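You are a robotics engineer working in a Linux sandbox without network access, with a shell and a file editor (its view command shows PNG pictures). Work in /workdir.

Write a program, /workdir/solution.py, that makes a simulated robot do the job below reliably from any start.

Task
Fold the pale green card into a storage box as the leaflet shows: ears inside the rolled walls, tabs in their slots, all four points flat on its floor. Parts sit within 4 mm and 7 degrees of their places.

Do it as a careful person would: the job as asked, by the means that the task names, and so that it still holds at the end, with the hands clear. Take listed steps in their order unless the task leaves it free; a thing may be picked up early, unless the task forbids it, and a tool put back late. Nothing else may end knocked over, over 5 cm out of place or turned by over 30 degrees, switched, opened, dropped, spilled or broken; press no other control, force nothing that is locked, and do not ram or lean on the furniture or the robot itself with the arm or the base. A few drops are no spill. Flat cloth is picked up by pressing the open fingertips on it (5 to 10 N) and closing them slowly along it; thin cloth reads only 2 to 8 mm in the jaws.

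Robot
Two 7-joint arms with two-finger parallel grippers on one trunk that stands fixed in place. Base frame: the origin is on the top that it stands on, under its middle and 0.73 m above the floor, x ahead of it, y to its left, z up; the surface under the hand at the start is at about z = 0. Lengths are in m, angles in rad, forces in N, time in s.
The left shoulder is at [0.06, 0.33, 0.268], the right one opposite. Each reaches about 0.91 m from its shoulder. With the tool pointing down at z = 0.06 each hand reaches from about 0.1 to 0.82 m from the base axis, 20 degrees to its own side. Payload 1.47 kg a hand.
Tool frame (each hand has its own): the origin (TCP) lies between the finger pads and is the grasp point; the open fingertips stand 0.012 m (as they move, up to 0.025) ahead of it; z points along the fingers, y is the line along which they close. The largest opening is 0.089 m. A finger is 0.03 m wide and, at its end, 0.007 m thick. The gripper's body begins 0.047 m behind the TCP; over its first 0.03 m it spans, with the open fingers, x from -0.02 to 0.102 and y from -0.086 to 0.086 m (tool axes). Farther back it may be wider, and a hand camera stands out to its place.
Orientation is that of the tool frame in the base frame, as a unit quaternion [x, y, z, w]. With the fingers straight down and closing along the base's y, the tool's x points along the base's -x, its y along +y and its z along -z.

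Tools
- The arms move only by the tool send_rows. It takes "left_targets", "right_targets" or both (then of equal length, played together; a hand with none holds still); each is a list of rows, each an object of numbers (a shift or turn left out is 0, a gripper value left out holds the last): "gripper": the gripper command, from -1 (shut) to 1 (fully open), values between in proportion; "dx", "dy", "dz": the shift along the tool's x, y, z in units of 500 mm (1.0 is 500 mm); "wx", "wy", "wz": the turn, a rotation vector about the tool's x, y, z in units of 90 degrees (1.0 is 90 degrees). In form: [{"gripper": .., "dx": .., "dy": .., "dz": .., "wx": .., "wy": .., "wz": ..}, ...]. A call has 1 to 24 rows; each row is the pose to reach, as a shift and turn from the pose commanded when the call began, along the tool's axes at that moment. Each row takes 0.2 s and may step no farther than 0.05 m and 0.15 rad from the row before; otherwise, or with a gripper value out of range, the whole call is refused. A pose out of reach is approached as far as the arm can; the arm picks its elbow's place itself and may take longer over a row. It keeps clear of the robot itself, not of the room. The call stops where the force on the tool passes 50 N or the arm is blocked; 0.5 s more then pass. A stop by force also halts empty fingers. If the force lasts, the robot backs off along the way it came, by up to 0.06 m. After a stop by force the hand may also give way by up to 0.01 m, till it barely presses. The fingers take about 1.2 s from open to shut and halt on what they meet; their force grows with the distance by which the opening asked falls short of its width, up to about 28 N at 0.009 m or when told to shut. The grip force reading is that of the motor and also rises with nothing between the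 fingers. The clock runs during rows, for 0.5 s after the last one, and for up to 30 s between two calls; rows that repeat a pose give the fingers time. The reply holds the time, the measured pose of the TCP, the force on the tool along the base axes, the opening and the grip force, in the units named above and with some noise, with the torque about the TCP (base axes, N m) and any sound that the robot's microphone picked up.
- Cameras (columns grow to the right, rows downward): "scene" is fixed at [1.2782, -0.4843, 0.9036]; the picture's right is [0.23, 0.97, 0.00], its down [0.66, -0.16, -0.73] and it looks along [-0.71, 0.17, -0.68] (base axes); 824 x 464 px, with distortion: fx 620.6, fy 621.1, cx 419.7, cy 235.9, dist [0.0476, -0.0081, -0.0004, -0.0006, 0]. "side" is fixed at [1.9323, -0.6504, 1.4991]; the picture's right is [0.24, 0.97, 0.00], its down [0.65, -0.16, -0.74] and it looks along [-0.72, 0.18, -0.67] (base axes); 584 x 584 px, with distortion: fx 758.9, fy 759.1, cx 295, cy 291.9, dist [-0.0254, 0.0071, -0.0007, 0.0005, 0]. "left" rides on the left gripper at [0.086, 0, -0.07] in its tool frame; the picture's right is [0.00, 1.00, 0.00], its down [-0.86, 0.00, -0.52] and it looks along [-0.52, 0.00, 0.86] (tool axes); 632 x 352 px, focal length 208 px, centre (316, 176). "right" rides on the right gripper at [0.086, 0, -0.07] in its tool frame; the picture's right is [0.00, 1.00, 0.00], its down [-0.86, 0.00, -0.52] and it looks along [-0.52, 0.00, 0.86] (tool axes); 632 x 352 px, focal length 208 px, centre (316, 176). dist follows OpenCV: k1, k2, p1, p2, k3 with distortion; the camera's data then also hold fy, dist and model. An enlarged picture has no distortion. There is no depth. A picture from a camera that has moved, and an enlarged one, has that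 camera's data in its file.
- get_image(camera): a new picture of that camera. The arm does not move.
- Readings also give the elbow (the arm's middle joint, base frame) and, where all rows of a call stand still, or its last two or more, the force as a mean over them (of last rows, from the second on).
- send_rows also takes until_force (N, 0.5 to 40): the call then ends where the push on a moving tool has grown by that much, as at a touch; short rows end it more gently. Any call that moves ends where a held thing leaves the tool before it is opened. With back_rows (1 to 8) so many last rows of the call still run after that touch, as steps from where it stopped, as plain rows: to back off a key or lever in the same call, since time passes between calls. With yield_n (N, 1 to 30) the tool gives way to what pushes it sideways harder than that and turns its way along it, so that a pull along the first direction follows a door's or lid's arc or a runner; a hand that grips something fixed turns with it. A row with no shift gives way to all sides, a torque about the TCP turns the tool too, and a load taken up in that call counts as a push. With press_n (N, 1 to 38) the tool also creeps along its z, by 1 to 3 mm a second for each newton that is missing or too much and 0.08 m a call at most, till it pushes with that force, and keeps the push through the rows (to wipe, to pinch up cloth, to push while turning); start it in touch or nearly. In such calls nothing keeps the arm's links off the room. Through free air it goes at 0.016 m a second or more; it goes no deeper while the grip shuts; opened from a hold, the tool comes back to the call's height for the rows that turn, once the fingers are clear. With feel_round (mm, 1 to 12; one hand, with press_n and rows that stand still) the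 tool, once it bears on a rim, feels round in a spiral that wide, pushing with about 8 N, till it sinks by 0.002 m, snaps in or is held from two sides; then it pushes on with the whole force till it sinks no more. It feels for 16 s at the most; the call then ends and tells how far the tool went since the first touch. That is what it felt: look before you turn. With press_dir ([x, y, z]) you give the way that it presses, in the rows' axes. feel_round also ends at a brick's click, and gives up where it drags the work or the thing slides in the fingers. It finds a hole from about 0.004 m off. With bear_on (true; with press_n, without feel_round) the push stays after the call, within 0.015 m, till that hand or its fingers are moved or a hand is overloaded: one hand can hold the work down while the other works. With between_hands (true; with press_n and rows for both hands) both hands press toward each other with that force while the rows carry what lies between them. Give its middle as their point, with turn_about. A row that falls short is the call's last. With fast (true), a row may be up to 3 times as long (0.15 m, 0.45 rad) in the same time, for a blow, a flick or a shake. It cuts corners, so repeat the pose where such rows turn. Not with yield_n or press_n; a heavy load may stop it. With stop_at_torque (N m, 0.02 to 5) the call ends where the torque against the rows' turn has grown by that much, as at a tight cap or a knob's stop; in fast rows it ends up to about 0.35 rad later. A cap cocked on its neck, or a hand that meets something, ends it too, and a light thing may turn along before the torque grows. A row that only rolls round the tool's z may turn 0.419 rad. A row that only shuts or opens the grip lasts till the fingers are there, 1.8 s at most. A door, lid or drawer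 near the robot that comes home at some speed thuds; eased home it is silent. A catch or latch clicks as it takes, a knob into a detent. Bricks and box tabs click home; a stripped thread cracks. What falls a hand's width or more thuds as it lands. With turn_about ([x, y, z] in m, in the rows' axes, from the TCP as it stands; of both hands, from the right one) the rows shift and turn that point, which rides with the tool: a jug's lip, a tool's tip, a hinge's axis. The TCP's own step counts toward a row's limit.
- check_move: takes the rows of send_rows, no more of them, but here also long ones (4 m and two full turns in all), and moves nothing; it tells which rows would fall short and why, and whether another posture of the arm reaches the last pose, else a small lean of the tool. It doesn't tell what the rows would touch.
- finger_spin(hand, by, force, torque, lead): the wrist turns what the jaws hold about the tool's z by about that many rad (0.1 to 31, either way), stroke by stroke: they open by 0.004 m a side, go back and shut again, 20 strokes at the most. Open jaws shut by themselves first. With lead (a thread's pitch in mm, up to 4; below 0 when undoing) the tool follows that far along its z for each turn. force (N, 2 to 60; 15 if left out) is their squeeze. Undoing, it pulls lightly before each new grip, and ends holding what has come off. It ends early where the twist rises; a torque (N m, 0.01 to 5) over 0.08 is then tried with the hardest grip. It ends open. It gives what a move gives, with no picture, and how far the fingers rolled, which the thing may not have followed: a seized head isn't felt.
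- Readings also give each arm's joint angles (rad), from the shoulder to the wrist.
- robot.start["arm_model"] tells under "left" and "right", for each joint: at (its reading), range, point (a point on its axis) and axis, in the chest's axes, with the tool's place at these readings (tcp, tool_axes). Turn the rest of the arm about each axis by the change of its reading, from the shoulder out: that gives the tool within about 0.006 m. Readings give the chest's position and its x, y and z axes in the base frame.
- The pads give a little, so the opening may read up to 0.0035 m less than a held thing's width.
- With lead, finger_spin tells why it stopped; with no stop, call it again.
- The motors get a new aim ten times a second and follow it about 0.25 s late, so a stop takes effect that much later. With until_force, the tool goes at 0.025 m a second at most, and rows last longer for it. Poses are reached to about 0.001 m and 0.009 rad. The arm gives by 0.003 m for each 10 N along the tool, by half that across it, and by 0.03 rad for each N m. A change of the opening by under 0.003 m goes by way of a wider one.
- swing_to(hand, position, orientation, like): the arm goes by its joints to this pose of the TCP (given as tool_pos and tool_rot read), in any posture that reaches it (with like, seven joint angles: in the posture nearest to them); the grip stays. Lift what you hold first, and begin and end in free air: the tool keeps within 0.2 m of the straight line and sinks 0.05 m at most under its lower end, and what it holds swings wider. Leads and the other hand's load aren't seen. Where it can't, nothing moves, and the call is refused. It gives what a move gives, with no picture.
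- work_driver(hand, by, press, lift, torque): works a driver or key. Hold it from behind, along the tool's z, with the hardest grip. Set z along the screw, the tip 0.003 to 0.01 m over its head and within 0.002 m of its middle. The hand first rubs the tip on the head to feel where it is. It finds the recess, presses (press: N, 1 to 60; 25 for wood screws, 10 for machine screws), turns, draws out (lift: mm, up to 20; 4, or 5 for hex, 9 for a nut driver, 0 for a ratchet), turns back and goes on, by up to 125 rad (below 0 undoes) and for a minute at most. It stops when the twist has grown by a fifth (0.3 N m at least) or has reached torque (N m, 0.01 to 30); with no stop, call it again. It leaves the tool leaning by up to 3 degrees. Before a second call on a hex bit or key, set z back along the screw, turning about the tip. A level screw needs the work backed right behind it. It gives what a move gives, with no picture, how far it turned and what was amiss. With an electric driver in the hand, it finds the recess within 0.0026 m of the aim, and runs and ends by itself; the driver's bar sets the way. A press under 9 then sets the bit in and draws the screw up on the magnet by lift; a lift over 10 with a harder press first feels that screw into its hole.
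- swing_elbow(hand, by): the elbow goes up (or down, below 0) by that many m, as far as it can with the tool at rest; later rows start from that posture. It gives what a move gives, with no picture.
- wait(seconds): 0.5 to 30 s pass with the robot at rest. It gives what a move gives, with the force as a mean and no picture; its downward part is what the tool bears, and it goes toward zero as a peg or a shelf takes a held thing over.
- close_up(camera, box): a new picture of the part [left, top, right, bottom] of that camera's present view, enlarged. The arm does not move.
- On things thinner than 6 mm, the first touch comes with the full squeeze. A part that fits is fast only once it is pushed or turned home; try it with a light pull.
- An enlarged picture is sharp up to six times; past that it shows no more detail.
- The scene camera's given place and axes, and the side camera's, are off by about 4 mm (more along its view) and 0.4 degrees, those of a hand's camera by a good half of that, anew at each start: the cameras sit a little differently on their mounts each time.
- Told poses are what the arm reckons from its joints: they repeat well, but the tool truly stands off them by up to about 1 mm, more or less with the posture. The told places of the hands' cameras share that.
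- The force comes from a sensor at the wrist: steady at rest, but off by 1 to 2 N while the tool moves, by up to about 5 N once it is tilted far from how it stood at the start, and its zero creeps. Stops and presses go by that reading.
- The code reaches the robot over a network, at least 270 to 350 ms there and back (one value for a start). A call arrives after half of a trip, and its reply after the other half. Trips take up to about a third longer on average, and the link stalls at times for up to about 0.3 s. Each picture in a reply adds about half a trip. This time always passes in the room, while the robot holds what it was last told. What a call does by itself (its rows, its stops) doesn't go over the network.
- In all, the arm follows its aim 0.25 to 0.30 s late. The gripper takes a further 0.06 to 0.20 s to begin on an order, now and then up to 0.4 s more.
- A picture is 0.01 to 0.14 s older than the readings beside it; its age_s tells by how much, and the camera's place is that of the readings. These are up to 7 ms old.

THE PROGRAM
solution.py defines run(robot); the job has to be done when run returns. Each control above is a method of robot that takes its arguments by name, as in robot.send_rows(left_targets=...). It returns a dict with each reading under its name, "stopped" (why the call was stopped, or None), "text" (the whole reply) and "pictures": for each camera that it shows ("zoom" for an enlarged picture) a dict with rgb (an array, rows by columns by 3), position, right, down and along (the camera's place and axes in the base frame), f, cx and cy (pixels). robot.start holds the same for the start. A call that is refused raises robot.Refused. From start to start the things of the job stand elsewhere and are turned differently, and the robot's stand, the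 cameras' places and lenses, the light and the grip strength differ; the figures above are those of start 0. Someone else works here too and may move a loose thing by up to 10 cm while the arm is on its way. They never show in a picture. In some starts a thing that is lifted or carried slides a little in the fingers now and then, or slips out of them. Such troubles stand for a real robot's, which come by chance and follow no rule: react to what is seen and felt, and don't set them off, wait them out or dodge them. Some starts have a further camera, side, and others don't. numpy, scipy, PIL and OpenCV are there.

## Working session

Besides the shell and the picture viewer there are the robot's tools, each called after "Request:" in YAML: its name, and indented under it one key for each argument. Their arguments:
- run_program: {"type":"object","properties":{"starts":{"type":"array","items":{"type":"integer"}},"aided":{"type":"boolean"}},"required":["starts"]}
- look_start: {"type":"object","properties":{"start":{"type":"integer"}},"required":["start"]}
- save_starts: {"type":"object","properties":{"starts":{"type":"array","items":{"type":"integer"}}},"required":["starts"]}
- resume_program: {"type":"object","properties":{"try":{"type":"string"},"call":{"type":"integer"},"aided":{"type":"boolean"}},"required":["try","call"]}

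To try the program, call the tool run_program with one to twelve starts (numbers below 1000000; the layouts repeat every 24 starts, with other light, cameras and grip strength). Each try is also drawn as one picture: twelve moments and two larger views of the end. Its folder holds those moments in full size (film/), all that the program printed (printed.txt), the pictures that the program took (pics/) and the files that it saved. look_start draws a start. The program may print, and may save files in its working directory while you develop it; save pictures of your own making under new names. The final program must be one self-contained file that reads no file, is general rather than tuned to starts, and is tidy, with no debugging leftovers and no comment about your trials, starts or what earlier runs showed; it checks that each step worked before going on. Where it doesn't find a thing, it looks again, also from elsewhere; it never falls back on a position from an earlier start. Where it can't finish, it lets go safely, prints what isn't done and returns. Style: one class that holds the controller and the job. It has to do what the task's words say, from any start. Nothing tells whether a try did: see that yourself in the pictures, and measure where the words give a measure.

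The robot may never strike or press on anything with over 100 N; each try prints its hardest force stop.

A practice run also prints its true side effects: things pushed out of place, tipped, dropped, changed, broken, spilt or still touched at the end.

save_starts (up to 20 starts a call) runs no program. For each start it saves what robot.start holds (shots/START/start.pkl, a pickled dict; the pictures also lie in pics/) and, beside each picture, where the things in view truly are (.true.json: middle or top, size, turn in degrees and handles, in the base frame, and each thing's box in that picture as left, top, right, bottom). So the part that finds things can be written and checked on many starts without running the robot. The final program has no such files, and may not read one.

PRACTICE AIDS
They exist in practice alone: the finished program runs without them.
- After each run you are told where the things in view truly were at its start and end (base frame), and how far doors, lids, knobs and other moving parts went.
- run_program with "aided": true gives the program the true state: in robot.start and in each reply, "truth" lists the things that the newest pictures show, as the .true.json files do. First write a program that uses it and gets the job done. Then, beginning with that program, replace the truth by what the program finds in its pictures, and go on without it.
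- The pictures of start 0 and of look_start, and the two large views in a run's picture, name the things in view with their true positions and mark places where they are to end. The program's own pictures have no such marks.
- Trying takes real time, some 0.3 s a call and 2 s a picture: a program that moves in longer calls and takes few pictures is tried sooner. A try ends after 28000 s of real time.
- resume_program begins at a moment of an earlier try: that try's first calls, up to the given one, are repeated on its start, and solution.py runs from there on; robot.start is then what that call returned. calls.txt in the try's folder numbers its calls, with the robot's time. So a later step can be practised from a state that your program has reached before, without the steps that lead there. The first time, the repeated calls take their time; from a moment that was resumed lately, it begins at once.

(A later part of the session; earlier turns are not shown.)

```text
truly, at the start (base frame, m): pale green storage box middle [0.326, 0.427, 0.01], turned 4.0 degrees; pale green storage box right far ear middle [0.4, 0.504, 0.01], turned to -0.0 degrees (shut 90.0, open 0.0); pale green storage box back wall middle [0.32, 0.507, 0.01], turned to -0.0 degrees (shut 90.0, open 0.0); pale green storage box back rim middle [0.318, 0.534, 0.01], turned to -0.0 degrees (shut 90.0, open 0.0); pale green storage box back inner wall middle [0.316, 0.56, 0.01], turned to -0.0 degrees (shut 90.0, open 0.0); pale green storage box right wall middle [0.406, 0.433, 0.01], turned to -0.0 degrees (shut 90.0, open 0.0); pale green storage box back point middle [0.313, 0.6, 0.01], turned to -0.0 degrees (shut -90.0, open 0.0); pale green storage box front point middle [0.339, 0.253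, 0.01], turned to -0.0 degrees (shut -90.0, open 0.0); pale green storage box right rim middle [0.433, 0.435, 0.01], turned to -0.0 degrees (shut 90.0, open 0.0); pale green storage box right inner wall middle [0.459, 0.437, 0.01], turned to -0.0 degrees (shut 90.0, open 0.0); pale green storage box left near ear middle [0.241, 0.493, 0.01], turned to -0.0 degrees (shut 90.0, open 0.0); pale green storage box right point middle [0.499, 0.44, 0.01], turned to -0.0 degrees (shut -90.0, open 0.0); storage box leaflet middle [0.583, 0.272, 0.142], turned -133.0 degrees; pale green storage box left wall middle [0.246, 0.421, 0.01], turned to -0.0 degrees (shut 90.0, open 0.0); pale green storage box right near ear middle [0.41, 0.361, 0.01], turned to -0.0 degrees (shut 90.0, open 0.0); pale green storage box front inner wall middle [0.336, 0.293, 0.01], turned to -0.0 degrees (shut 90.0, open 0.0)
truly, at the end (base frame, m): pale green storage box middle [0.365, 0.43, 0.01], turned -177.0 degrees; pale green storage box front rim middle [0.362, 0.483, 0.06], turned to 93.0 degrees (shut 90.0, open 0.0); pale green storage box left rim middle [0.418, 0.432, 0.06], turned to 91.9 degrees (shut 90.0, open 0.0); pale green storage box right rim middle [0.311, 0.427, 0.06], turned to 88.9 degrees (shut 90.0, open 0.0); pale green storage box back rim middle [0.367, 0.377, 0.06], turned to 93.1 degrees (shut 90.0, open 0.0); pale green storage box left inner wall middle [0.415, 0.432, 0.036], turned to 87.3 degrees (shut 90.0, open 0.0); pale green storage box front inner wall middle [0.363, 0.48, 0.036], turned to 86.1 degrees (shut 90.0, open 0.0); pale green storage box right inner wall middle [0.315, 0.427, 0.036], turned to 90.2 degrees (shut 90.0, open 0.0); pale green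 storage box back inner wall middle [0.367, 0.38, 0.036], turned to 86.1 degrees (shut 90.0, open 0.0); pale green storage box front wall middle [0.362, 0.485, 0.035], turned to 89.4 degrees (shut 90.0, open 0.0); pale green storage box left wall middle [0.42, 0.432, 0.035], turned to 89.0 degrees (shut 90.0, open 0.0); pale green storage box back wall middle [0.367, 0.375, 0.035], turned to 89.4 degrees (shut 90.0, open 0.0); pale green storage box right wall middle [0.309, 0.427, 0.035], turned to 89.0 degrees (shut 90.0, open 0.0); pale green storage box left far ear middle [0.398, 0.484, 0.035], turned to 89.4 degrees (shut 90.0, open 0.0); pale green storage box right near ear middle [0.326, 0.481, 0.035], turned to 89.4 degrees (shut 90.0, open 0.0); pale green storage box left near ear middle [0.403, 0.379, 0.035], turned to 89.4 degrees (shut 90.0, open 0.0)
truly, parts that move: pale green storage box right far ear turns from 90 (shut) to 0 (open) degrees: -0 at the start, -0 to 146 on the way, 89.4 at the end; pale green storage box back wall turns from 90 (shut) to 0 (open) degrees: -0 at the start, -0.3 to 90.5 on the way, 89.4 at the end; pale green storage box back rim turns from 90 (shut) to 0 (open) degrees: -0 at the start, -0.2 to 95.3 on the way, 93.1 at the end; pale green storage box back inner wall turns from 90 (shut) to 0 (open) degrees: -0 at the start, -0.1 to 113.5 on the way, 86.1 at the end; pale green storage box right wall turns from 90 (shut) to 0 (open) degrees: -0 at the start, -0.3 to 92.3 on the way, 89 at the end; pale green storage box back point turns from -90 (shut) to 0 (open) degrees: -0 at the start, -122.8 to 89.8 on the way, -88.3 at the end; pale green storage box front point turns from -90 (shut) to 0 (open) degrees: -0 at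 the start, -123.3 to 89.8 on the way, -88.3 at the end; pale green storage box right rim turns from 90 (shut) to 0 (open) degrees: -0 at the start, -0.1 to 95.6 on the way, 88.9 at the end
The box is folded: all four walls stand and their tabs have clicked home.

start 113: the program ran to its end; ended at 980 s after 421 calls; force stops 0; side effects: none; picture: runs/059_start113/film.png
truly, at the start (base frame, m): pale green storage box middle [0.567, -0.343, 0.01], turned 179.0 degrees; storage box leaflet middle [0.389, -0.516, 0.142], turned 134.0 degrees; pale green storage box right point middle [0.394, -0.34, 0.01], turned to -0.0 degrees (shut -90.0, open 0.0); pale green storage box front point middle [0.57, -0.169, 0.01], turned to -0.0 degrees (shut -90.0, open 0.0); pale green storage box right inner wall middle [0.434, -0.341, 0.01], turned to -0.0 degrees (shut 90.0, open 0.0); pale green storage box right rim middle [0.46, -0.341, 0.01], turned to -0.0 degrees (shut 90.0, open 0.0); pale green storage box front inner wall middle [0.57, -0.209, 0.01], turned to -0.0 degrees (shut 90.0, open 0.0); pale green storage box right wall middle [0.487, -0.342, 0.01], turned to -0.0 degrees (shut 90.0, open 0.0); pale green storage box right far ear middle [0.487, -0.414, 0.01], turned to -0.0 degrees (shut 90.0, open 0.0); pale green storage box front rim middle [0.569, -0.236, 0.01], turned to -0.0 degrees (shut 90.0, open 0.0); pale green storage box right near ear middle [0.489, -0.27, 0.01], turned to -0.0 degrees (shut 90.0, open 0.0); storage box board middle [0.508, -0.401, 0.005], turned 134.0 degrees; pale green storage box front wall middle [0.569, -0.263, 0.01], turned to -0.0 degrees (shut 90.0, open 0.0); pale green storage box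 back wall middle [0.566, -0.423, 0.01], turned to -0.0 degrees (shut 90.0, open 0.0); pale green storage box back rim middle [0.566, -0.451, 0.01], turned to -0.0 degrees (shut 90.0, open 0.0); pale green storage box back inner wall middle [0.565, -0.477, 0.01], turned to -0.0 degrees (shut 90.0, open 0.0)
truly, at the end (base frame, m): pale green storage box middle [0.497, -0.25, 0.01], turned -92.0 degrees; pale green storage box back rim middle [0.55, -0.252, 0.06], turned to 91.3 degrees (shut 90.0, open 0.0); pale green storage box left rim middle [0.499, -0.197, 0.06], turned to 91.7 degrees (shut 90.0, open 0.0); pale green storage box front rim middle [0.444, -0.249, 0.06], turned to 90.6 degrees (shut 90.0, open 0.0); pale green storage box right rim middle [0.495, -0.304, 0.06], turned to 92.3 degrees (shut 90.0, open 0.0); pale green storage box back inner wall middle [0.547, -0.252, 0.036], turned to 87.8 degrees (shut 90.0, open 0.0); pale green storage box left inner wall middle [0.499, -0.2, 0.036], turned to 87.4 degrees (shut 90.0, open 0.0); pale green storage box right inner wall middle [0.496, -0.301, 0.036], turned to 86.9 degrees (shut 90.0, open 0.0); pale green storage box front inner wall middle [0.447, -0.249, 0.036], turned to 88.6 degrees (shut 90.0, open 0.0); pale green storage box back wall middle [0.552, -0.252, 0.035], turned to 89.4 degrees (shut 90.0, open 0.0); pale green storage box left wall middle [0.499, -0.195, 0.035], turned to 88.5 degrees (shut 90.0, open 0.0); pale green storage box right wall middle [0.495, -0.306, 0.035], turned to 88.5 degrees (shut 90.0, open 0.0); pale green storage box front wall middle [0.442, -0.249, 0.035], turned to 89.4 degrees (shut 90.0, open 0.0); pale green storage box left near ear middle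 [0.551, -0.216, 0.035], turned to 89.4 degrees (shut 90.0, open 0.0); pale green storage box right far ear middle [0.549, -0.288, 0.035], turned to 89.4 degrees (shut 90.0, open 0.0); pale green storage box left far ear middle [0.445, -0.212, 0.035], turned to 89.4 degrees (shut 90.0, open 0.0)
truly, parts that move: pale green storage box right point turns from -90 (shut) to 0 (open) degrees: -0 at the start, -123.5 to 89.9 on the way, -87.2 at the end; pale green storage box front point turns from -90 (shut) to 0 (open) degrees: -0 at the start, -123.4 to 89.7 on the way, -88 at the end; pale green storage box right inner wall turns from 90 (shut) to 0 (open) degrees: -0 at the start, -0 to 97.6 on the way, 86.9 at the end; pale green storage box right rim turns from 90 (shut) to 0 (open) degrees: -0 at the start, -0.1 to 98.1 on the way, 92.3 at the end; pale green storage box front inner wall turns from 90 (shut) to 0 (open) degrees: -0 at the start, -0 to 118.2 on the way, 88.6 at the end; pale green storage box right wall turns from 90 (shut) to 0 (open) degrees: -0 at the start, -0.3 to 92.2 on the way, 88.5 at the end; pale green storage box right far ear turns from 90 (shut) to 0 (open) degrees: -0 at the start, -0 to 144.5 on the way, 89.4 at the end; pale green storage box front rim turns from 90 (shut) to 0 (open) degrees: -0 at the start, -0.1 to 94.7 on the way, 90.6 at the end
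The box is folded: all four walls stand and their tabs have clicked home.

start 116: the program ran to its end; ended at 986 s after 434 calls; force stops 0; side effects: none; picture: runs/059_start116/film.png
truly, at the start (base frame, m): pale green storage box middle [0.511, -0.322, 0.01], turned -176.0 degrees; storage box leaflet middle [0.348, -0.51, 0.142], turned 139.0 degrees; pale green storage box right far ear middle [0.437, -0.399, 0.01], turned to -0.0 degrees (shut 90.0, open 0.0); pale green storage box back inner wall middle [0.521, -0.455, 0.01], turned to -0.0 degrees (shut 90.0, open 0.0); pale green storage box back point middle [0.524, -0.495, 0.01], turned to -0.0 degrees (shut -90.0, open 0.0); pale green storage box back rim middle [0.519, -0.429, 0.01], turned to -0.0 degrees (shut 90.0, open 0.0); storage box board middle [0.457, -0.384, 0.005], turned 139.0 degrees; pale green storage box back wall middle [0.517, -0.402, 0.01], turned to -0.0 degrees (shut 90.0, open 0.0); pale green storage box right wall middle [0.431, -0.327, 0.01], turned to -0.0 degrees (shut 90.0, open 0.0); pale green storage box right rim middle [0.404, -0.329, 0.01], turned to -0.0 degrees (shut 90.0, open 0.0); pale green storage box right inner wall middle [0.378, -0.331, 0.01], turned to -0.0 degrees (shut 90.0, open 0.0); pale green storage box right point middle [0.338, -0.334, 0.01], turned to -0.0 degrees (shut -90.0, open 0.0); pale green storage box left near ear middle [0.596, -0.388, 0.01], turned to -0.0 degrees (shut 90.0, open 0.0); pale green storage box right near ear middle [0.427, -0.256, 0.01], turned to -0.0 degrees (shut 90.0, open 0.0); pale green storage box left wall middle [0.591, -0.316, 0.01], turned to -0.0 degrees (shut 90.0,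 open 0.0); pale green storage box front wall middle [0.506, -0.242, 0.01], turned to -0.0 degrees (shut 90.0, open 0.0)
truly, at the end (base frame, m): pale green storage box middle [0.436, -0.235, 0.01], turned -88.0 degrees; pale green storage box back rim middle [0.489, -0.233, 0.06], turned to 92.8 degrees (shut 90.0, open 0.0); pale green storage box right rim middle [0.438, -0.289, 0.06], turned to 93.7 degrees (shut 90.0, open 0.0); pale green storage box left rim middle [0.434, -0.182, 0.06], turned to 91.5 degrees (shut 90.0, open 0.0); pale green storage box front rim middle [0.383, -0.237, 0.06], turned to 91.2 degrees (shut 90.0, open 0.0); pale green storage box back inner wall middle [0.486, -0.233, 0.036], turned to 86.4 degrees (shut 90.0, open 0.0); pale green storage box right inner wall middle [0.438, -0.286, 0.036], turned to 85.4 degrees (shut 90.0, open 0.0); pale green storage box left inner wall middle [0.434, -0.185, 0.036], turned to 87.6 degrees (shut 90.0, open 0.0); pale green storage box front inner wall middle [0.386, -0.237, 0.036], turned to 88.0 degrees (shut 90.0, open 0.0); pale green storage box back wall middle [0.491, -0.233, 0.035], turned to 89.4 degrees (shut 90.0, open 0.0); pale green storage box right wall middle [0.438, -0.291, 0.035], turned to 88.7 degrees (shut 90.0, open 0.0); pale green storage box left wall middle [0.434, -0.18, 0.035], turned to 88.7 degrees (shut 90.0, open 0.0); pale green storage box front wall middle [0.381, -0.237, 0.035], turned to 89.4 degrees (shut 90.0, open 0.0); pale green storage box right far ear middle [0.49, -0.269, 0.035], turned to 89.4 degrees (shut 90.0, open 0.0); pale green storage box left near ear middle [0.487, -0.197, 0.035], turned to 89.4 degrees (shut 90.0, open 0.0); pale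 green storage box right near ear middle [0.385, -0.274, 0.035], turned to 89.4 degrees (shut 90.0, open 0.0)
truly, parts that move: pale green storage box right far ear turns from 90 (shut) to 0 (open) degrees: -0 at the start, -0 to 141.9 on the way, 89.4 at the end; pale green storage box back inner wall turns from 90 (shut) to 0 (open) degrees: -0 at the start, -0.1 to 108.8 on the way, 86.4 at the end; pale green storage box back point turns from -90 (shut) to 0 (open) degrees: -0 at the start, -119.2 to 89.8 on the way, -88.2 at the end; pale green storage box back rim turns from 90 (shut) to 0 (open) degrees: -0 at the start, -0.2 to 94.7 on the way, 92.8 at the end; pale green storage box back wall turns from 90 (shut) to 0 (open) degrees: -0 at the start, -0.3 to 90.2 on the way, 89.4 at the end; pale green storage box right wall turns from 90 (shut) to 0 (open) degrees: -0 at the start, -0.3 to 92.2 on the way, 88.7 at the end; pale green storage box right rim turns from 90 (shut) to 0 (open) degrees: -0 at the start, -0.1 to 97 on the way, 93.7 at the end; pale green storage box right inner wall turns from 90 (shut) to 0 (open) degrees: -0 at the start, -0 to 102.8 on the way, 85.4 at the end
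The box is folded: all four walls stand and their tabs have clicked home.

start 117: the program ran to its end; ended at 914 s after 403 calls; force stops 0; side effects: none; picture: runs/059_start117/film.png
truly, at the start (base frame, m): pale green storage box middle [0.532, -0.355, 0.01], turned 177.0 degrees; storage box leaflet middle [0.346, -0.52, 0.142], turned 132.0 degrees; pale green storage box front point middle [0.542, -0.181, 0.01], turned to -0.0 degrees (shut -90.0, open 0.0); pale green storage box front inner wall middle [0.539, -0.221, 0.01], turned to -0.0 degrees (shut 90.0, open 0.0); pale green storage box front rim middle [0.538, -0.247, 0.01], turned to -0.0 degrees (shut 90.0, open 0.0); pale green storage box right near ear middle [0.457, -0.278, 0.01], turned to -0.0 degrees (shut 90.0, open 0.0); pale green storage box front wall middle [0.536, -0.275, 0.01], turned to -0.0 degrees (shut 90.0, open 0.0); pale green storage box left far ear middle [0.615, -0.287, 0.01], turned to -0.0 degrees (shut 90.0, open 0.0); pale green storage box right far ear middle [0.449, -0.422, 0.01], turned to -0.0 degrees (shut 90.0, open 0.0); pale green storage box right wall middle [0.452, -0.35, 0.01], turned to -0.0 degrees (shut 90.0, open 0.0); pale green storage box right rim middle [0.425, -0.349, 0.01], turned to -0.0 degrees (shut 90.0, open 0.0); pale green storage box right inner wall middle [0.398, -0.347, 0.01], turned to -0.0 degrees (shut 90.0, open 0.0); pale green storage box back point middle [0.522, -0.528, 0.01], turned to -0.0 degrees (shut -90.0, open 0.0); pale green storage box right point middle [0.358, -0.345, 0.01], turned to -0.0 degrees (shut -90.0, open 0.0); pale green storage box back inner wall middle [0.524, -0.488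, 0.01], turned to -0.0 degrees (shut 90.0, open 0.0); storage box board middle [0.47, -0.41, 0.005], turned 132.0 degrees
truly, at the end (base frame, m): pale green storage box middle [0.463, -0.26, 0.01], turned -94.0 degrees; pale green storage box back rim middle [0.516, -0.264, 0.06], turned to 93.0 degrees (shut 90.0, open 0.0); pale green storage box left rim middle [0.467, -0.207, 0.06], turned to 92.2 degrees (shut 90.0, open 0.0); pale green storage box right rim middle [0.46, -0.313, 0.06], turned to 93.4 degrees (shut 90.0, open 0.0); pale green storage box front rim middle [0.41, -0.257, 0.06], turned to 92.4 degrees (shut 90.0, open 0.0); pale green storage box back inner wall middle [0.513, -0.264, 0.036], turned to 86.2 degrees (shut 90.0, open 0.0); pale green storage box left inner wall middle [0.466, -0.21, 0.036], turned to 87.0 degrees (shut 90.0, open 0.0); pale green storage box right inner wall middle [0.46, -0.31, 0.036], turned to 85.7 degrees (shut 90.0, open 0.0); pale green storage box front inner wall middle [0.413, -0.257, 0.036], turned to 86.8 degrees (shut 90.0, open 0.0); pale green storage box back wall middle [0.518, -0.264, 0.035], turned to 89.4 degrees (shut 90.0, open 0.0); pale green storage box left wall middle [0.467, -0.205, 0.035], turned to 88.9 degrees (shut 90.0, open 0.0); pale green storage box right wall middle [0.46, -0.316, 0.035], turned to 89.6 degrees (shut 90.0, open 0.0); pale green storage box front wall middle [0.408, -0.257, 0.035], turned to 89.4 degrees (shut 90.0, open 0.0); pale green storage box left near ear middle [0.518, -0.228, 0.035], turned to 89.4 degrees (shut 90.0, open 0.0); pale green storage box right far ear middle [0.514, -0.299, 0.035], turned to 89.4 degrees (shut 90.0, open 0.0); pale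 green storage box left far ear middle [0.413, -0.221, 0.035], turned to 89.4 degrees (shut 90.0, open 0.0)
truly, parts that move: pale green storage box front point turns from -90 (shut) to 0 (open) degrees: -0 at the start, -123.6 to 90.1 on the way, -88.2 at the end; pale green storage box front inner wall turns from 90 (shut) to 0 (open) degrees: -0 at the start, -0 to 111 on the way, 86.8 at the end; pale green storage box front rim turns from 90 (shut) to 0 (open) degrees: -0 at the start, -0.1 to 96.4 on the way, 92.4 at the end; pale green storage box right near ear turns from 90 (shut) to 0 (open) degrees: -0 at the start, -0 to 144.6 on the way, 89.4 at the end; pale green storage box front wall turns from 90 (shut) to 0 (open) degrees: -0 at the start, -0.3 to 90.5 on the way, 89.4 at the end; pale green storage box left far ear turns from 90 (shut) to 0 (open) degrees: -0 at the start, -0 to 146.5 on the way, 89.4 at the end; pale green storage box right far ear turns from 90 (shut) to 0 (open) degrees: -0 at the start, -0 to 153.2 on the way, 89.4 at the end; pale green storage box right wall turns from 90 (shut) to 0 (open) degrees: -0 at the start, -0.3 to 92.2 on the way, 89.6 at the end
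The box is folded: all four walls stand and their tabs have clicked home.

start 118: the program ran to its end; ended at 1081 s after 482 calls; force stops 0; side effects: none; picture: runs/059_start118/film.png
truly, at the start (base frame, m): pale green storage box middle [0.555, -0.271, 0.01], turned -3.0 degrees; storage box leaflet middle [0.372, -0.496, 0.142], turned 135.0 degrees; pale green storage box left far ear middle [0.473, -0.34, 0.01], turned to -0.0 degrees (shut 90.0, open 0.0); storage box board middle [0.49, -0.379, 0.005], turned 135.0 degrees; pale green storage box front point middle [0.548, -0.445, 0.01], turned to -0.0 degrees (shut -90.0, open 0.0); pale green storage box front inner wall middle [0.549, -0.405, 0.01], turned to -0.0 degrees (shut 90.0, open 0.0); pale green storage box left inner wall middle [0.422, -0.265, 0.01], turned to 0.0 degrees (shut 90.0, open 0.0); pale green storage box left point middle [0.381, -0.264, 0.01], turned to -0.0 degrees (shut -90.0, open 0.0); pale green storage box front rim middle [0.55, -0.379, 0.01], turned to -0.0 degrees (shut 90.0, open 0.0); pale green storage box left rim middle [0.448, -0.266, 0.01], turned to -0.0 degrees (shut 90.0, open 0.0); pale green storage box front wall middle [0.552, -0.351, 0.01], turned to -0.0 degrees (shut 90.0, open 0.0); pale green storage box left wall middle [0.475, -0.268, 0.01], turned to -0.0 degrees (shut 90.0, open 0.0); pale green storage box back point middle [0.563, -0.098, 0.01], turned to -0.0 degrees (shut -90.0, open 0.0); pale green storage box left near ear middle [0.479, -0.196, 0.01], turned to -0.0 degrees (shut 90.0, open 0.0); pale green storage box back inner wall middle [0.561, -0.137, 0.01], turned to -0.0 degrees (shut 90.0, open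 0.0); pale green storage box right near ear middle [0.631, -0.347, 0.01], turned to -0.0 degrees (shut 90.0, open 0.0)
truly, at the end (base frame, m): pale green storage box middle [0.476, -0.229, 0.01], turned 88.0 degrees; pale green storage box front rim middle [0.529, -0.23, 0.06], turned to 92.8 degrees (shut 90.0, open 0.0); pale green storage box right rim middle [0.477, -0.175, 0.06], turned to 95.8 degrees (shut 90.0, open 0.0); pale green storage box left rim middle [0.474, -0.282, 0.06], turned to 93.7 degrees (shut 90.0, open 0.0); pale green storage box back rim middle [0.422, -0.227, 0.06], turned to 91.1 degrees (shut 90.0, open 0.0); pale green storage box front inner wall middle [0.526, -0.23, 0.036], turned to 86.4 degrees (shut 90.0, open 0.0); pale green storage box right inner wall middle [0.477, -0.178, 0.036], turned to 83.4 degrees (shut 90.0, open 0.0); pale green storage box left inner wall middle [0.474, -0.279, 0.036], turned to 85.5 degrees (shut 90.0, open 0.0); pale green storage box back inner wall middle [0.425, -0.227, 0.036], turned to 88.0 degrees (shut 90.0, open 0.0); pale green storage box front wall middle [0.531, -0.23, 0.035], turned to 89.4 degrees (shut 90.0, open 0.0); pale green storage box right wall middle [0.477, -0.173, 0.035], turned to 88.7 degrees (shut 90.0, open 0.0); pale green storage box left wall middle [0.474, -0.284, 0.035], turned to 89.0 degrees (shut 90.0, open 0.0); pale green storage box back wall middle [0.42, -0.227, 0.035], turned to 89.4 degrees (shut 90.0, open 0.0); pale green storage box right near ear middle [0.529, -0.194, 0.035], turned to 89.4 degrees (shut 90.0, open 0.0); pale green storage box left far ear middle [0.527, -0.266, 0.035], turned to 89.4 degrees (shut 90.0, open 0.0); pale green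 storage box right far ear middle [0.424, -0.191, 0.035], turned to 89.4 degrees (shut 90.0, open 0.0)
truly, parts that move: pale green storage box left far ear turns from 90 (shut) to 0 (open) degrees: -0 at the start, -0 to 145.2 on the way, 89.4 at the end; pale green storage box front point turns from -90 (shut) to 0 (open) degrees: -0 at the start, -122.2 to 90 on the way, -88.2 at the end; pale green storage box front inner wall turns from 90 (shut) to 0 (open) degrees: -0 at the start, -0.1 to 114.2 on the way, 86.4 at the end; pale green storage box left inner wall turns from 90 (shut) to 0 (open) degrees: 0 at the start, 0 to 95.2 on the way, 85.5 at the end; pale green storage box left point turns from -90 (shut) to 0 (open) degrees: -0 at the start, -122 to 90 on the way, -87.9 at the end; pale green storage box front rim turns from 90 (shut) to 0 (open) degrees: -0 at the start, -0.1 to 94.6 on the way, 92.8 at the end; pale green storage box left rim turns from 90 (shut) to 0 (open) degrees: -0 at the start, -0.1 to 97.8 on the way, 93.7 at the end; pale green storage box front wall turns from 90 (shut) to 0 (open) degrees: -0 at the start, -0.3 to 90.1 on the way, 89.4 at the end
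Trouble: the card is not between the fingers
The box is folded: all four walls stand and their tabs have clicked home.
```

View /workdir/runs/059_start118/film.png

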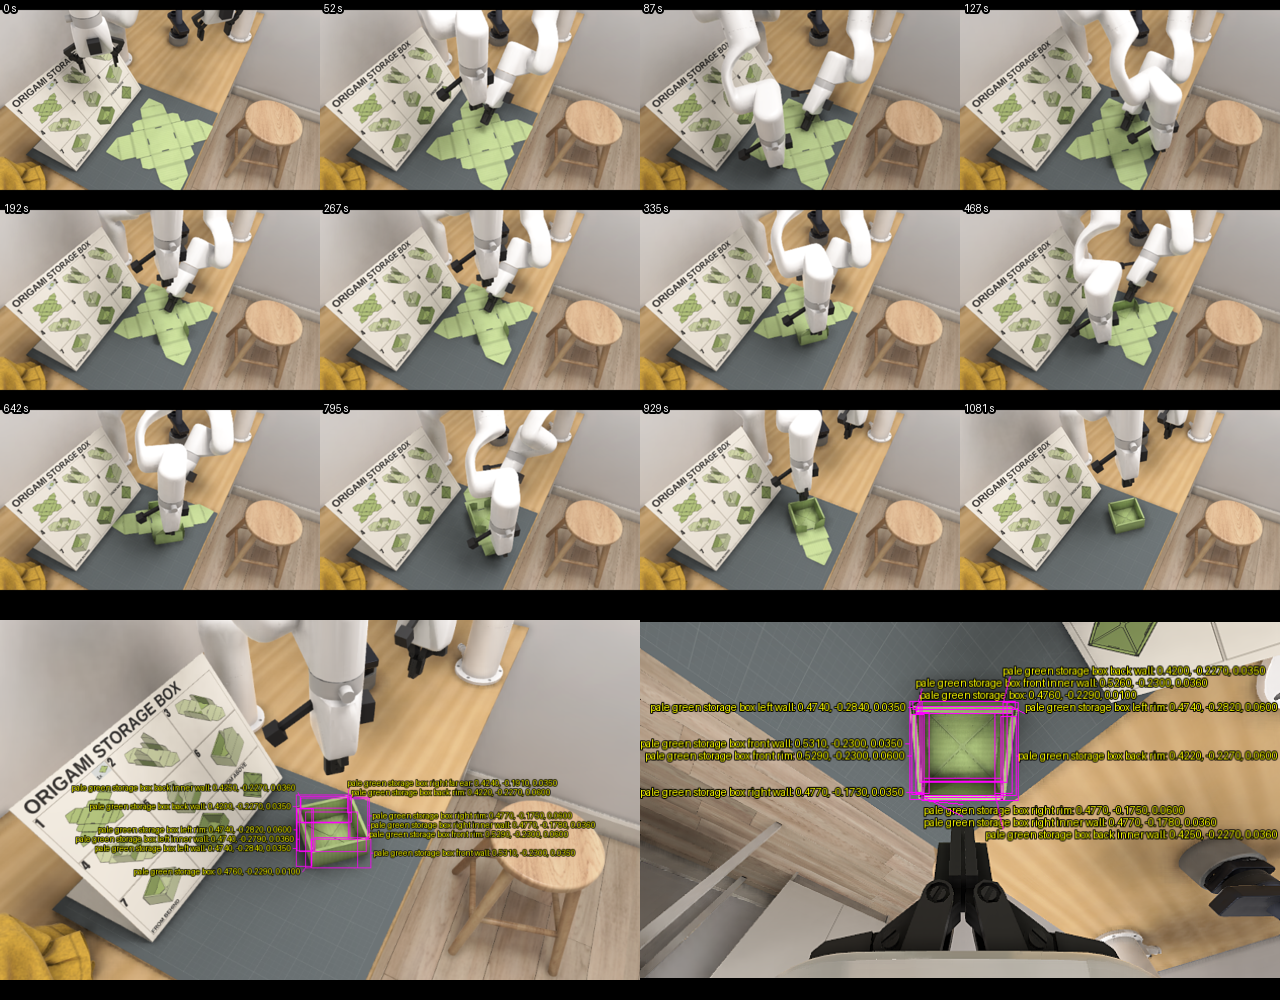

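```bash
cd /workdir && cp solution.py bak/solution_059.py; ls runs/059_start118; ls runs/059_start118/pics | wc -l; head -c 1500 runs/059_start118/calls.txt; cat dev/hook.py; cat dev/l.sh
```

```text
calls.txt
film
film.png
pics
printed.txt
solution.py
58
1 1.0 s send_rows
2 2.2 s send_rows
3 13.4 s send_rows
4 15.1 s send_rows
5 16.2 s send_rows
6 21.9 s send_rows
7 24.9 s send_rows
8 26.0 s send_rows
9 27.8 s send_rows
10 28.9 s send_rows
11 29.2 s get_image
12 33.7 s send_rows
13 34.8 s send_rows
14 35.1 s get_image
15 41.0 s send_rows
16 43.2 s send_rows
17 44.4 s send_rows
18 44.7 s get_image
19 51.7 s send_rows
20 52.8 s send_rows
21 54.3 s send_rows
22 57.6 s send_rows
23 59.5 s send_rows
24 61.4 s send_rows
25 62.5 s send_rows
26 62.9 s get_image
27 66.0 s send_rows
28 67.1 s send_rows
29 68.3 s swing_elbow
30 69.8 s send_rows
31 72.3 s send_rows
32 74.2 s send_rows
33 75.9 s send_rows
34 77.4 s send_rows
35 78.9 s send_rows
36 80.3 s send_rows
37 81.8 s send_rows
38 84.8 s send_rows
39 87.0 s send_rows
40 89.9 s send_rows
41 95.6 s send_rows
42 97.7 s send_rows
43 101.0 s send_rows
44 102.4 s send_rows
45 105.9 s send_rows
46 107.0 s send_rows
47 108.3 s swing_elbow
48 109.8 s send_rows
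49 112.4 s send_rows
50 114.3 s send_rows
51 116.0 s send_rows
52 117.5 s send_rows
53 118.9 s send_rows
54 120.4 s send_rows
55 121.9 s send_rows
56 124.8 s send_rows
57 127.0 s send_rows
58 129.9 s send_rows
59 135.6 s send_rows
60 137.6 s send_rows
61 140.9 s send_rows
62 142.4 s send_rows
63 147.3 s send_rows
64 148.4 s send_rows
65 148.8 s get_image
66 151.3 s send_rows
67 152.8 s send_rows
68 157.4 s send_rows
69 158.5 s send_rows
70 161.0 s send_rows
71 162.2 s send_rows
72 165.1 s send_rows
73 167.3 s send_rows
74 170.8 s send_

# ---------------- dev hook ----------------
import pickle, traceback
np.set_printoptions(precision=1, suppress=True, linewidth=170)
LOC={'floor':(0,0),'left wall':(80,0),'right wall':(-80,0),'left rim':(107.5,0),'right rim':(-107.5,0),'back wall':(0,-80),'front wall':(0,80),'back rim':(0,-107.5),'front rim':(0,107.5),'left inner wall':(133.5,0),'right inner wall':(-133.5,0),'back inner wall':(0,-133.5),'front inner wall':(0,133.5)}
PIV={'left wall':(55,0),'right wall':(-55,0),'back wall':(0,-55),'front wall':(0,55)}
KEEP=('aim','grip','shoulder','worker','holder','card','ready','board','station','mount','folds','holding','clicks','flap')
class Dev(BoxFolder):
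    def __init__(s,robot,state=None):
        s.n=0; s.seen={}; s.states={}; s.verbose=False; s.snapping=False; s.depth=0
        if state:
            s.robot=robot; s.readings=dict(state['readings']); s.readings.update(robot.start); s.n=state['n']
            for k,v in state.items():
                if k not in('readings','n'): setattr(s,k,v)
        else: super().__init__(robot)
    def call(s,control,**kw):
        s.n+=1
        rep=super().call(control,**kw)
        tr=rep.get('truth')
        if tr:
            if isinstance(tr,dict): tr=tr.get('things',tr)
            s.seen={t['name'].replace('pale green storage box','').strip() or 'floor':t for t in tr}
        ex=[l for l in rep['text'].split('\n') if l and not l.startswith(('time_s','left_','right_','chest','left joints allow','right joints allow')) and 'cx and cy' not in l]
        ex=[l for l in ex if l!='taken' and 'by as much as was asked' not in l and not('until_force' in kw and 'stopped' in l.lower())]
        ex=[l for l in ex if 'hardest press' not in l]
        if ex and control in('send_rows','swing_elbow'): s.log(f'  <{s.n}>',' | '.join(ex)[:260])
        return rep
    def move(s,hand,poses,step=40.0,gripping=False,**o):
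        r=super().move(hand,poses,step,gripping,**o)
        if s.holder and s.station is not None:
            K=s.frame_now(); p,R=s.pose(hand); A=np.array([heading(K[2]),heading(K[2]+90),UP])
            s.log(f'    [{s.n}] {hand[0]} tip',to_frame(K,p+R[:,2]*finger_reach(s.opening(hand))),'err',A@(p-s.aim[hand][0]),'F',A@s.force(hand),'o',round(s.opening(hand),1),'FH',A@s.force(s.holder),'q',np.array(s.readings[hand+'_joint angles'])[[2,4,5,6]])
        if s.snapping and hand==s.worker and (len(poses)>4 or step==6): s.snap()
        s.save(); return r
    def bear_down(s,hand,force,rows=4):
        h=super().bear_down(hand,force,rows)
        s.log('seat' if force>8 else 'depth',round(h,1),round(s.force(hand)[2]))
        if force>8: s.snap()
        return h
    def log(s,*a):
        if s.verbose: builtins.print(*a)
        print(*a,file=LOG)
    def frame_now(s):
        return flap_frame(s.card,min(range(4),key=lambda f:abs(wrap(s.card[2]+90*f-s.station[2]))))
    def save(s):
        st={k:getattr(s,k) for k in KEEP+EXTRA if hasattr(s,k)}; st['n']=s.n
        st['readings']={k:v for k,v in s.readings.items() if k not in('pictures','truth','text')}
        s.states[s.n]=pickle.dumps(st)
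    def true_card(s):
        T=s.seen; A=[];B=[]
        for k,t in T.items():
            side=k.split()[0]
            if k in PIV and 'pivot' in t: A.append(PIV[k]); B.append(t['pivot'])
            flat=abs(T.get(side+' wall',{'now':9}).get('now',9))<1.5 and abs(t.get('now',0))<1.5
            if k in LOC and (k=='floor' or flat): A.append(LOC[k]); B.append(t['centre'])
        if len(A)<2: return None
        A=np.array([complex(*a) for a in A]); B=np.array([complex(*a[:2]) for a in B])*1e3
        r=np.sum((B-B.mean())*np.conj(A-A.mean())); r/=abs(r); c=B.mean()-r*A.mean()
        return np.array([c.real,c.imag,np.degrees(np.angle(r))])
    def angles(s):
        out=[]
        for side in ('left','right','back','front'):
            a=[s.seen.get(f'{side} {p}',{}).get('now') for p in ('wall','rim','inner wall','point')+(('near ear','far ear') if side in('left','right') else ())]
            if any(v and abs(v)>1 for v in a): out.append(side[0]+':'+','.join('?' if v is None else str(round(v)) for v in a))
        return ' '.join(out)+(f" tilt {s.seen['floor'].get('tilt')}" if s.seen.get('floor',{}).get('tilt') else '')
    def report(s,tag):
        T=s.true_card(); e=''
        if T is not None and s.card is not None:
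            e=s.card-T; e[2]=wrap(2*e[2])/2
        b=np.r_[to_frame(s.board,to_base(s.card,(0,0,0)))[:2],wrap(s.card[2]-s.board[2])] if s.board is not None else ''
        s.log(f"[{s.n} t{s.readings['time_s']:.0f}] {tag} card {b} err {e} {s.angles()}"); s.save()
    def snap(s,tag='',x=40,z=25,half=90):
        c=s.__dict__.setdefault('_scene',None) or s.call('get_image',camera='scene')['pictures']['scene']; s._scene=c
        P=to_base(s.frame_now(),(x,0,z)); u,w=project(c,P); a=c['f']*half/np.linalg.norm(P-1000*np.array(c['position'])); H,W=c['rgb'].shape[:2]; b=a*W/H
        s.call('close_up',camera='scene',box=[int(max(0,u-b)),int(max(0,w-a)),int(min(W,u+b)),int(min(H,w+a))]); s.log(f'    [{s.n}] snap {tag}',s.angles()); s.save()
EXTRA=()
import io,builtins
LOG=io.StringIO()
def print(*a,**k):
    builtins.print(*a,**k)
    if 'file' not in k: builtins.print(*a,file=LOG)
_fit=fit
def fit(views,card,folds,mount,calibrate=False):
    r=_fit(views,card,folds,mount,calibrate); Q.append(round(float(r[2]),2)); return r
Q=[]
SNAP=('crease_flap','roll_flap')
def traced(name):
    f=getattr(BoxFolder,name)
    def g(s,*a,**k):
        if name not in('look','catch_edge'): s.log(f"[{s.n}] > {name}",[x for x in a if not callable(x)])
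        s.save(); Q.clear()
        if name in SNAP: s.snapping=True
        try: r=f(s,*a,**k)
        except RuntimeError as e: print(f'[{s.n}] !! {name}: {e}'); raise
        finally:
            if name in SNAP: s.snapping=False
        if name in('look','calibrate','fold_ears'): s.report(f'{name} q{Q} {s.folds[:,0]}'+(f' half {s.folds[s.flap,:4]}' if 0<s.folds[s.flap,0]<48 else '')+(f' mount {s.mount}' if name=='calibrate' else '')+(f' ears {s.folds[a[0],4:]}' if name=='fold_ears' else ''))
        if name=='catch_edge': s.log(f'[{s.n}]   edge',np.array(r))
        if name=='hold': K=s.frame_now(); s.log('  FH',np.array([heading(K[2]),heading(K[2]+90),UP])@s.force(s.holder),'q',np.array(s.readings[s.holder+'_joint angles']))
        return r
    setattr(Dev,name,g)
for _n in ('look','calibrate','hold','drag','carry','catch_edge','fold_ear','fold_ears','pinch_point','regrip_point','crease_flap','roll_flap','fold_flap'):
    if hasattr(BoxFolder,_n): traced(_n)
def run(robot):
    s=Dev(robot,STATE and pickle.loads(STATE))
    try: main(s)
    except Exception as e:
        print(traceback.format_exc()[-500:] if not isinstance(e,RuntimeError) else 'GAVE UP')
        try: s.snap('fail')
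        except Exception: pass
    finally: print('END',s.n,s.angles(),s.folds[:,0]); pickle.dump(s.states,open('states.pkl','wb')); open('log.txt','w').write(LOG.getvalue())
#!/bin/bash
# l.sh run start [from to]
f=/workdir/runs/$(printf %03d $1)_start$2/log.txt; [ -f $f ] || f=$(ls -d /workdir/runs/$(printf %03d $1)_*/log.txt | head -1)
if [ -n "$3" ]; then awk -v a=$3 -v b=${4:-9999} '{match($0,/[0-9]+/); n=substr($0,RSTART,RLENGTH)+0; if(n>=a&&n<=b)print}' $f | sed 's/ FH.*//; s/  */ /g' | cut -c1-150; else grep -v '^    ' $f | grep -v '> fold_\|> hold\|edge \[' | cut -c1-200; fi
```

```bash
cd /workdir && echo == 54; dev/l.sh 58 54 | head -40; dev/l.sh 58 54 88 125
```

```text
== 54
{'layout': 6}
[7] > calibrate []
[17 t41] calibrate q[0.99, 0.6, 1.0, 0.98, 0.99] [0. 0. 0. 0.] mount [-2.7  2.3 -2.   0.2 -0.1 -0.1] card [   2.3  -83.8 -135. ] err [-1.5 -0.1 -0.3] 
[17] > drag [array([ 575.9, -254.9,  363. ])]
[27 t69] look q[0.99] [0. 0. 0. 0.] card [ -45.3 -131.5 -135.2] err [-1.6 -0.1 -0.3] 
[27] > drag [array([ 575.9, -254.9,  363. ])]
[40 t96] look q[0.0, 0.98, 0.99] [0. 0. 0. 0.] card [ -38.2 -139.8 -134.8] err [-1.3 -0.5 -0.3] 
[46 t109] look q[0.02, 0.95, 0.99] [0. 0. 0. 0.] card [ -38.4 -140.1 -134.8] err [-1.1 -0.3 -0.3] 
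[46] > drag [array([ 451.4, -224.7,  363. ])]
[59 t140] look q[0.1, 1.0, 1.0] [0. 0. 0. 0.] card [ -25.7 -152.4 -136. ] err [-1.  -0.4 -0.1] 
[59] > drag [array([ 451.4, -224.7,  363. ])]
[73 t175] look q[0.1, 0.99, 0.98] [0. 0. 0. 0.] card [ -15.5 -162.8 -136.4] err [-1.1 -0.2 -0.3] 
[73] > drag [array([ 451.4, -224.7,  363. ])]
[87 t210] look q[0.06, 0.95, 0.98] [0. 0. 0. 0.] card [  -8.2 -171.3 -136.2] err [-1.3 -0.6 -0.3] 
[87] > drag [array([ 451.4, -224.7,  363. ])]
[98 t237] look q[0.97] [0. 0. 0. 0.] card [  26.1 -206.1 -136.1] err [-1.5 -0.2 -0.4] 
[98] > drag [array([ 451.4, -224.7,  363. ])]
  <107> right hand out of reach, approached as far as the arm can: row 8 (row 8: the arm would meet the other arm; short by 0.003 m and 0.07 rad)
[107] !! look: the right arm fell short of its aim (out of reach)
[107] !! fold_flap: the right arm fell short of its aim (out of reach)
Trouble: the right arm fell short of its aim (out of reach)
  <108> right hand out of reach, approached as far as the arm can: row 1 (row 1: joint 7 at its end (1 is at the shoulder); short by 0.004 m and 0.105 rad)
[108] !! look: the right arm fell short of its aim (out of reach)
Trouble: the right arm fell short of its aim (out of reach)
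  <109> right hand out of reach, approached as far as the arm can: row 1 (row 1: joint 7 at its end (1 is at the shoulder); short by 0.004 m and 0.105 rad)
[109] !! look: the right arm fell short of its aim (out of reach)
Trouble: the right arm fell short of its aim (out of reach)
  <110> right hand out of reach, approached as far as the arm can: row 1 (row 1: joint 7 at its end (1 is at the shoulder); short by 0.004 m and 0.105 rad)
[110] !! look: the right arm fell short of its aim (out of reach)
Trouble: the right arm fell short of its aim (out of reach)
  <111> right hand out of reach, approached as far as the arm can: row 1 (row 1: joint 7 at its end (1 is at the shoulder); short by 0.004 m and 0.105 rad)
[111] !! look: the right arm fell short of its aim (out of reach)
Trouble: the right arm fell short of its aim (out of reach)
  <112> right hand out of reach, approached as far as the arm can: row 1 (row 1: joint 7 at its end (1 is at the shoulder); short by 0.004 m and 0.105 rad)
[112] !! look: the right arm fell short of its aim (out of reach)
Trouble: the right arm fell short of its aim (out of reach)
  <113> right hand out of reach, approached as far as the arm can: row 1 (row 1: joint 7 at its end (1 is at the shoulder); short by 0.004 m and 0.105 rad)
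[113] !! look: the right arm fell short of its aim (out of reach)
Trouble: the right arm fell short of its aim (out of reach)
  <114> right hand out of reach, approached as far as the arm can: row 1 (row 1: joint 7 at its end (1 is at the shoulder); short by 0.004 m and 0.105 rad)
 [88] r tip [-0.6 30.4 36.7] err [-0.5 -0. 0.4] F [0.7 0.5 0.3] o 0.0
 [89] r tip [ 0.6 30.3 36.6] err [0.6 0. 0.2] F [0.8 0.7 0.1] o 0.0
 [90] r tip [-0.4 30.2 14.9] err [-0.4 -0. -0.5] F [0.6 0.9 0. ] o 0.0
 [91] r tip [ 0.5 30.4 7.9] err [0. 0. 0.] F [0.7 0.5 0.3] o 0.0
 [92] r tip [ 0. 42.8 6.3] err [-0. 0.6 -0.1] F [ 0.7 -0.4 1.4] o 0.0
 [93] r tip [ 0.5 84.3 20.8] err [ 0.4 0.2 -0.6] F [0.7 0.3 0.2] o 0.0
 [94] r tip [ -0.4 38.1 158.8] err [-0.5 0.7 -0.2] F [ 0.8 0.2 -0.1] o 0.0
 [96] r tip [ 0.8 0.5 191.1] err [0.7 0.5 0.1] F [0.3 0.3 0.1] o 0.0
 [97] r tip [ -0.2 0.1 190.8] err [-0.3 0.1 -0.2] F [0.8 0.4 0.3] o 0.0
[98 t237] look q[0.97] [0. 0. 0. 0.] card [ 26.1 -206.1 -136.1] err [-1.5 -0.2 -0.4] 
[98] > drag [array([ 451.4, -224.7, 363. ])]
 [99] r tip [-31.4 -0.5 36.6] err [-0.9 -0.3 0.3] F [ 0.5 0.1 -0.3] o 0.0
 [100] r tip [-30.5 -0.3 36.1] err [-0.1 -0.4 -0.2] F [0.7 0.4 0.3] o 0.0
 [101] r tip [-30.5 -0.2 15.3] err [-0.1 -0.3 -0. ] F [0.9 0.5 0. ] o 0.0
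 [102] r tip [-30.5 0.2 7.6] err [0. 0. 0.] F [ 0.7 -0.2 0.1] o 0.0
 [103] r tip [-42.2 0. 6.3] err [ 0.2 -0.1 0.2] F [1.2 0.2 0.4] o 0.0
 [105] r tip [-162.6 0.3 21.3] err [-0.1 0.1 -0. ] F [ 0.5 0.2 -0.4] o 0.0
 [106] r tip [-37.7 -1.3 159.3] err [-0.3 -1.4 0.4] F [1.1 0.1 0. ] o 0.0
 <107> right hand out of reach, approached as far as the arm can: row 8 (row 8: the arm would meet the other arm; short by 0.003 m and 0.07 rad)
[107] !! look: the right arm fell short of its aim (out of reach)
[107] !! fold_flap: the right arm fell short of its aim (out of reach)
 <108> right hand out of reach, approached as far as the arm can: row 1 (row 1: joint 7 at its end (1 is at the shoulder); short by 0.004 m and 0.105 
[108] !! look: the right arm fell short of its aim (out of reach)
 <109> right hand out of reach, approached as far as the arm can: row 1 (row 1: joint 7 at its end (1 is at the shoulder); short by 0.004 m and 0.105 
[109] !! look: the right arm fell short of its aim (out of reach)
 <110> right hand out of reach, approached as far as the arm can: row 1 (row 1: joint 7 at its end (1 is at the shoulder); short by 0.004 m and 0.105 
[110] !! look: the right arm fell short of its aim (out of reach)
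 <111> right hand out of reach, approached as far as the arm can: row 1 (row 1: joint 7 at its end (1 is at the shoulder); short by 0.004 m and 0.105 
[111] !! look: the right arm fell short of its aim (out of reach)
 <112> right hand out of reach, approached as far as the arm can: row 1 (row 1: joint 7 at its end (1 is at the shoulder); short by 0.004 m and 0.105 
[112] !! look: the right arm fell short of its aim (out of reach)
 <113> right hand out of reach, approached as far as the arm can: row 1 (row 1: joint 7 at its end (1 is at the shoulder); short by 0.004 m and 0.105 
[113] !! look: the right arm fell short of its aim (out of reach)
 <114> right hand out of reach, approached as far as the arm can: row 1 (row 1: joint 7 at its end (1 is at the shoulder); short by 0.004 m and 0.105 
[114] !! look: the right arm fell short of its aim (out of reach)
 [116] snap end 
END 116 [0. 0. 0. 0.]
```

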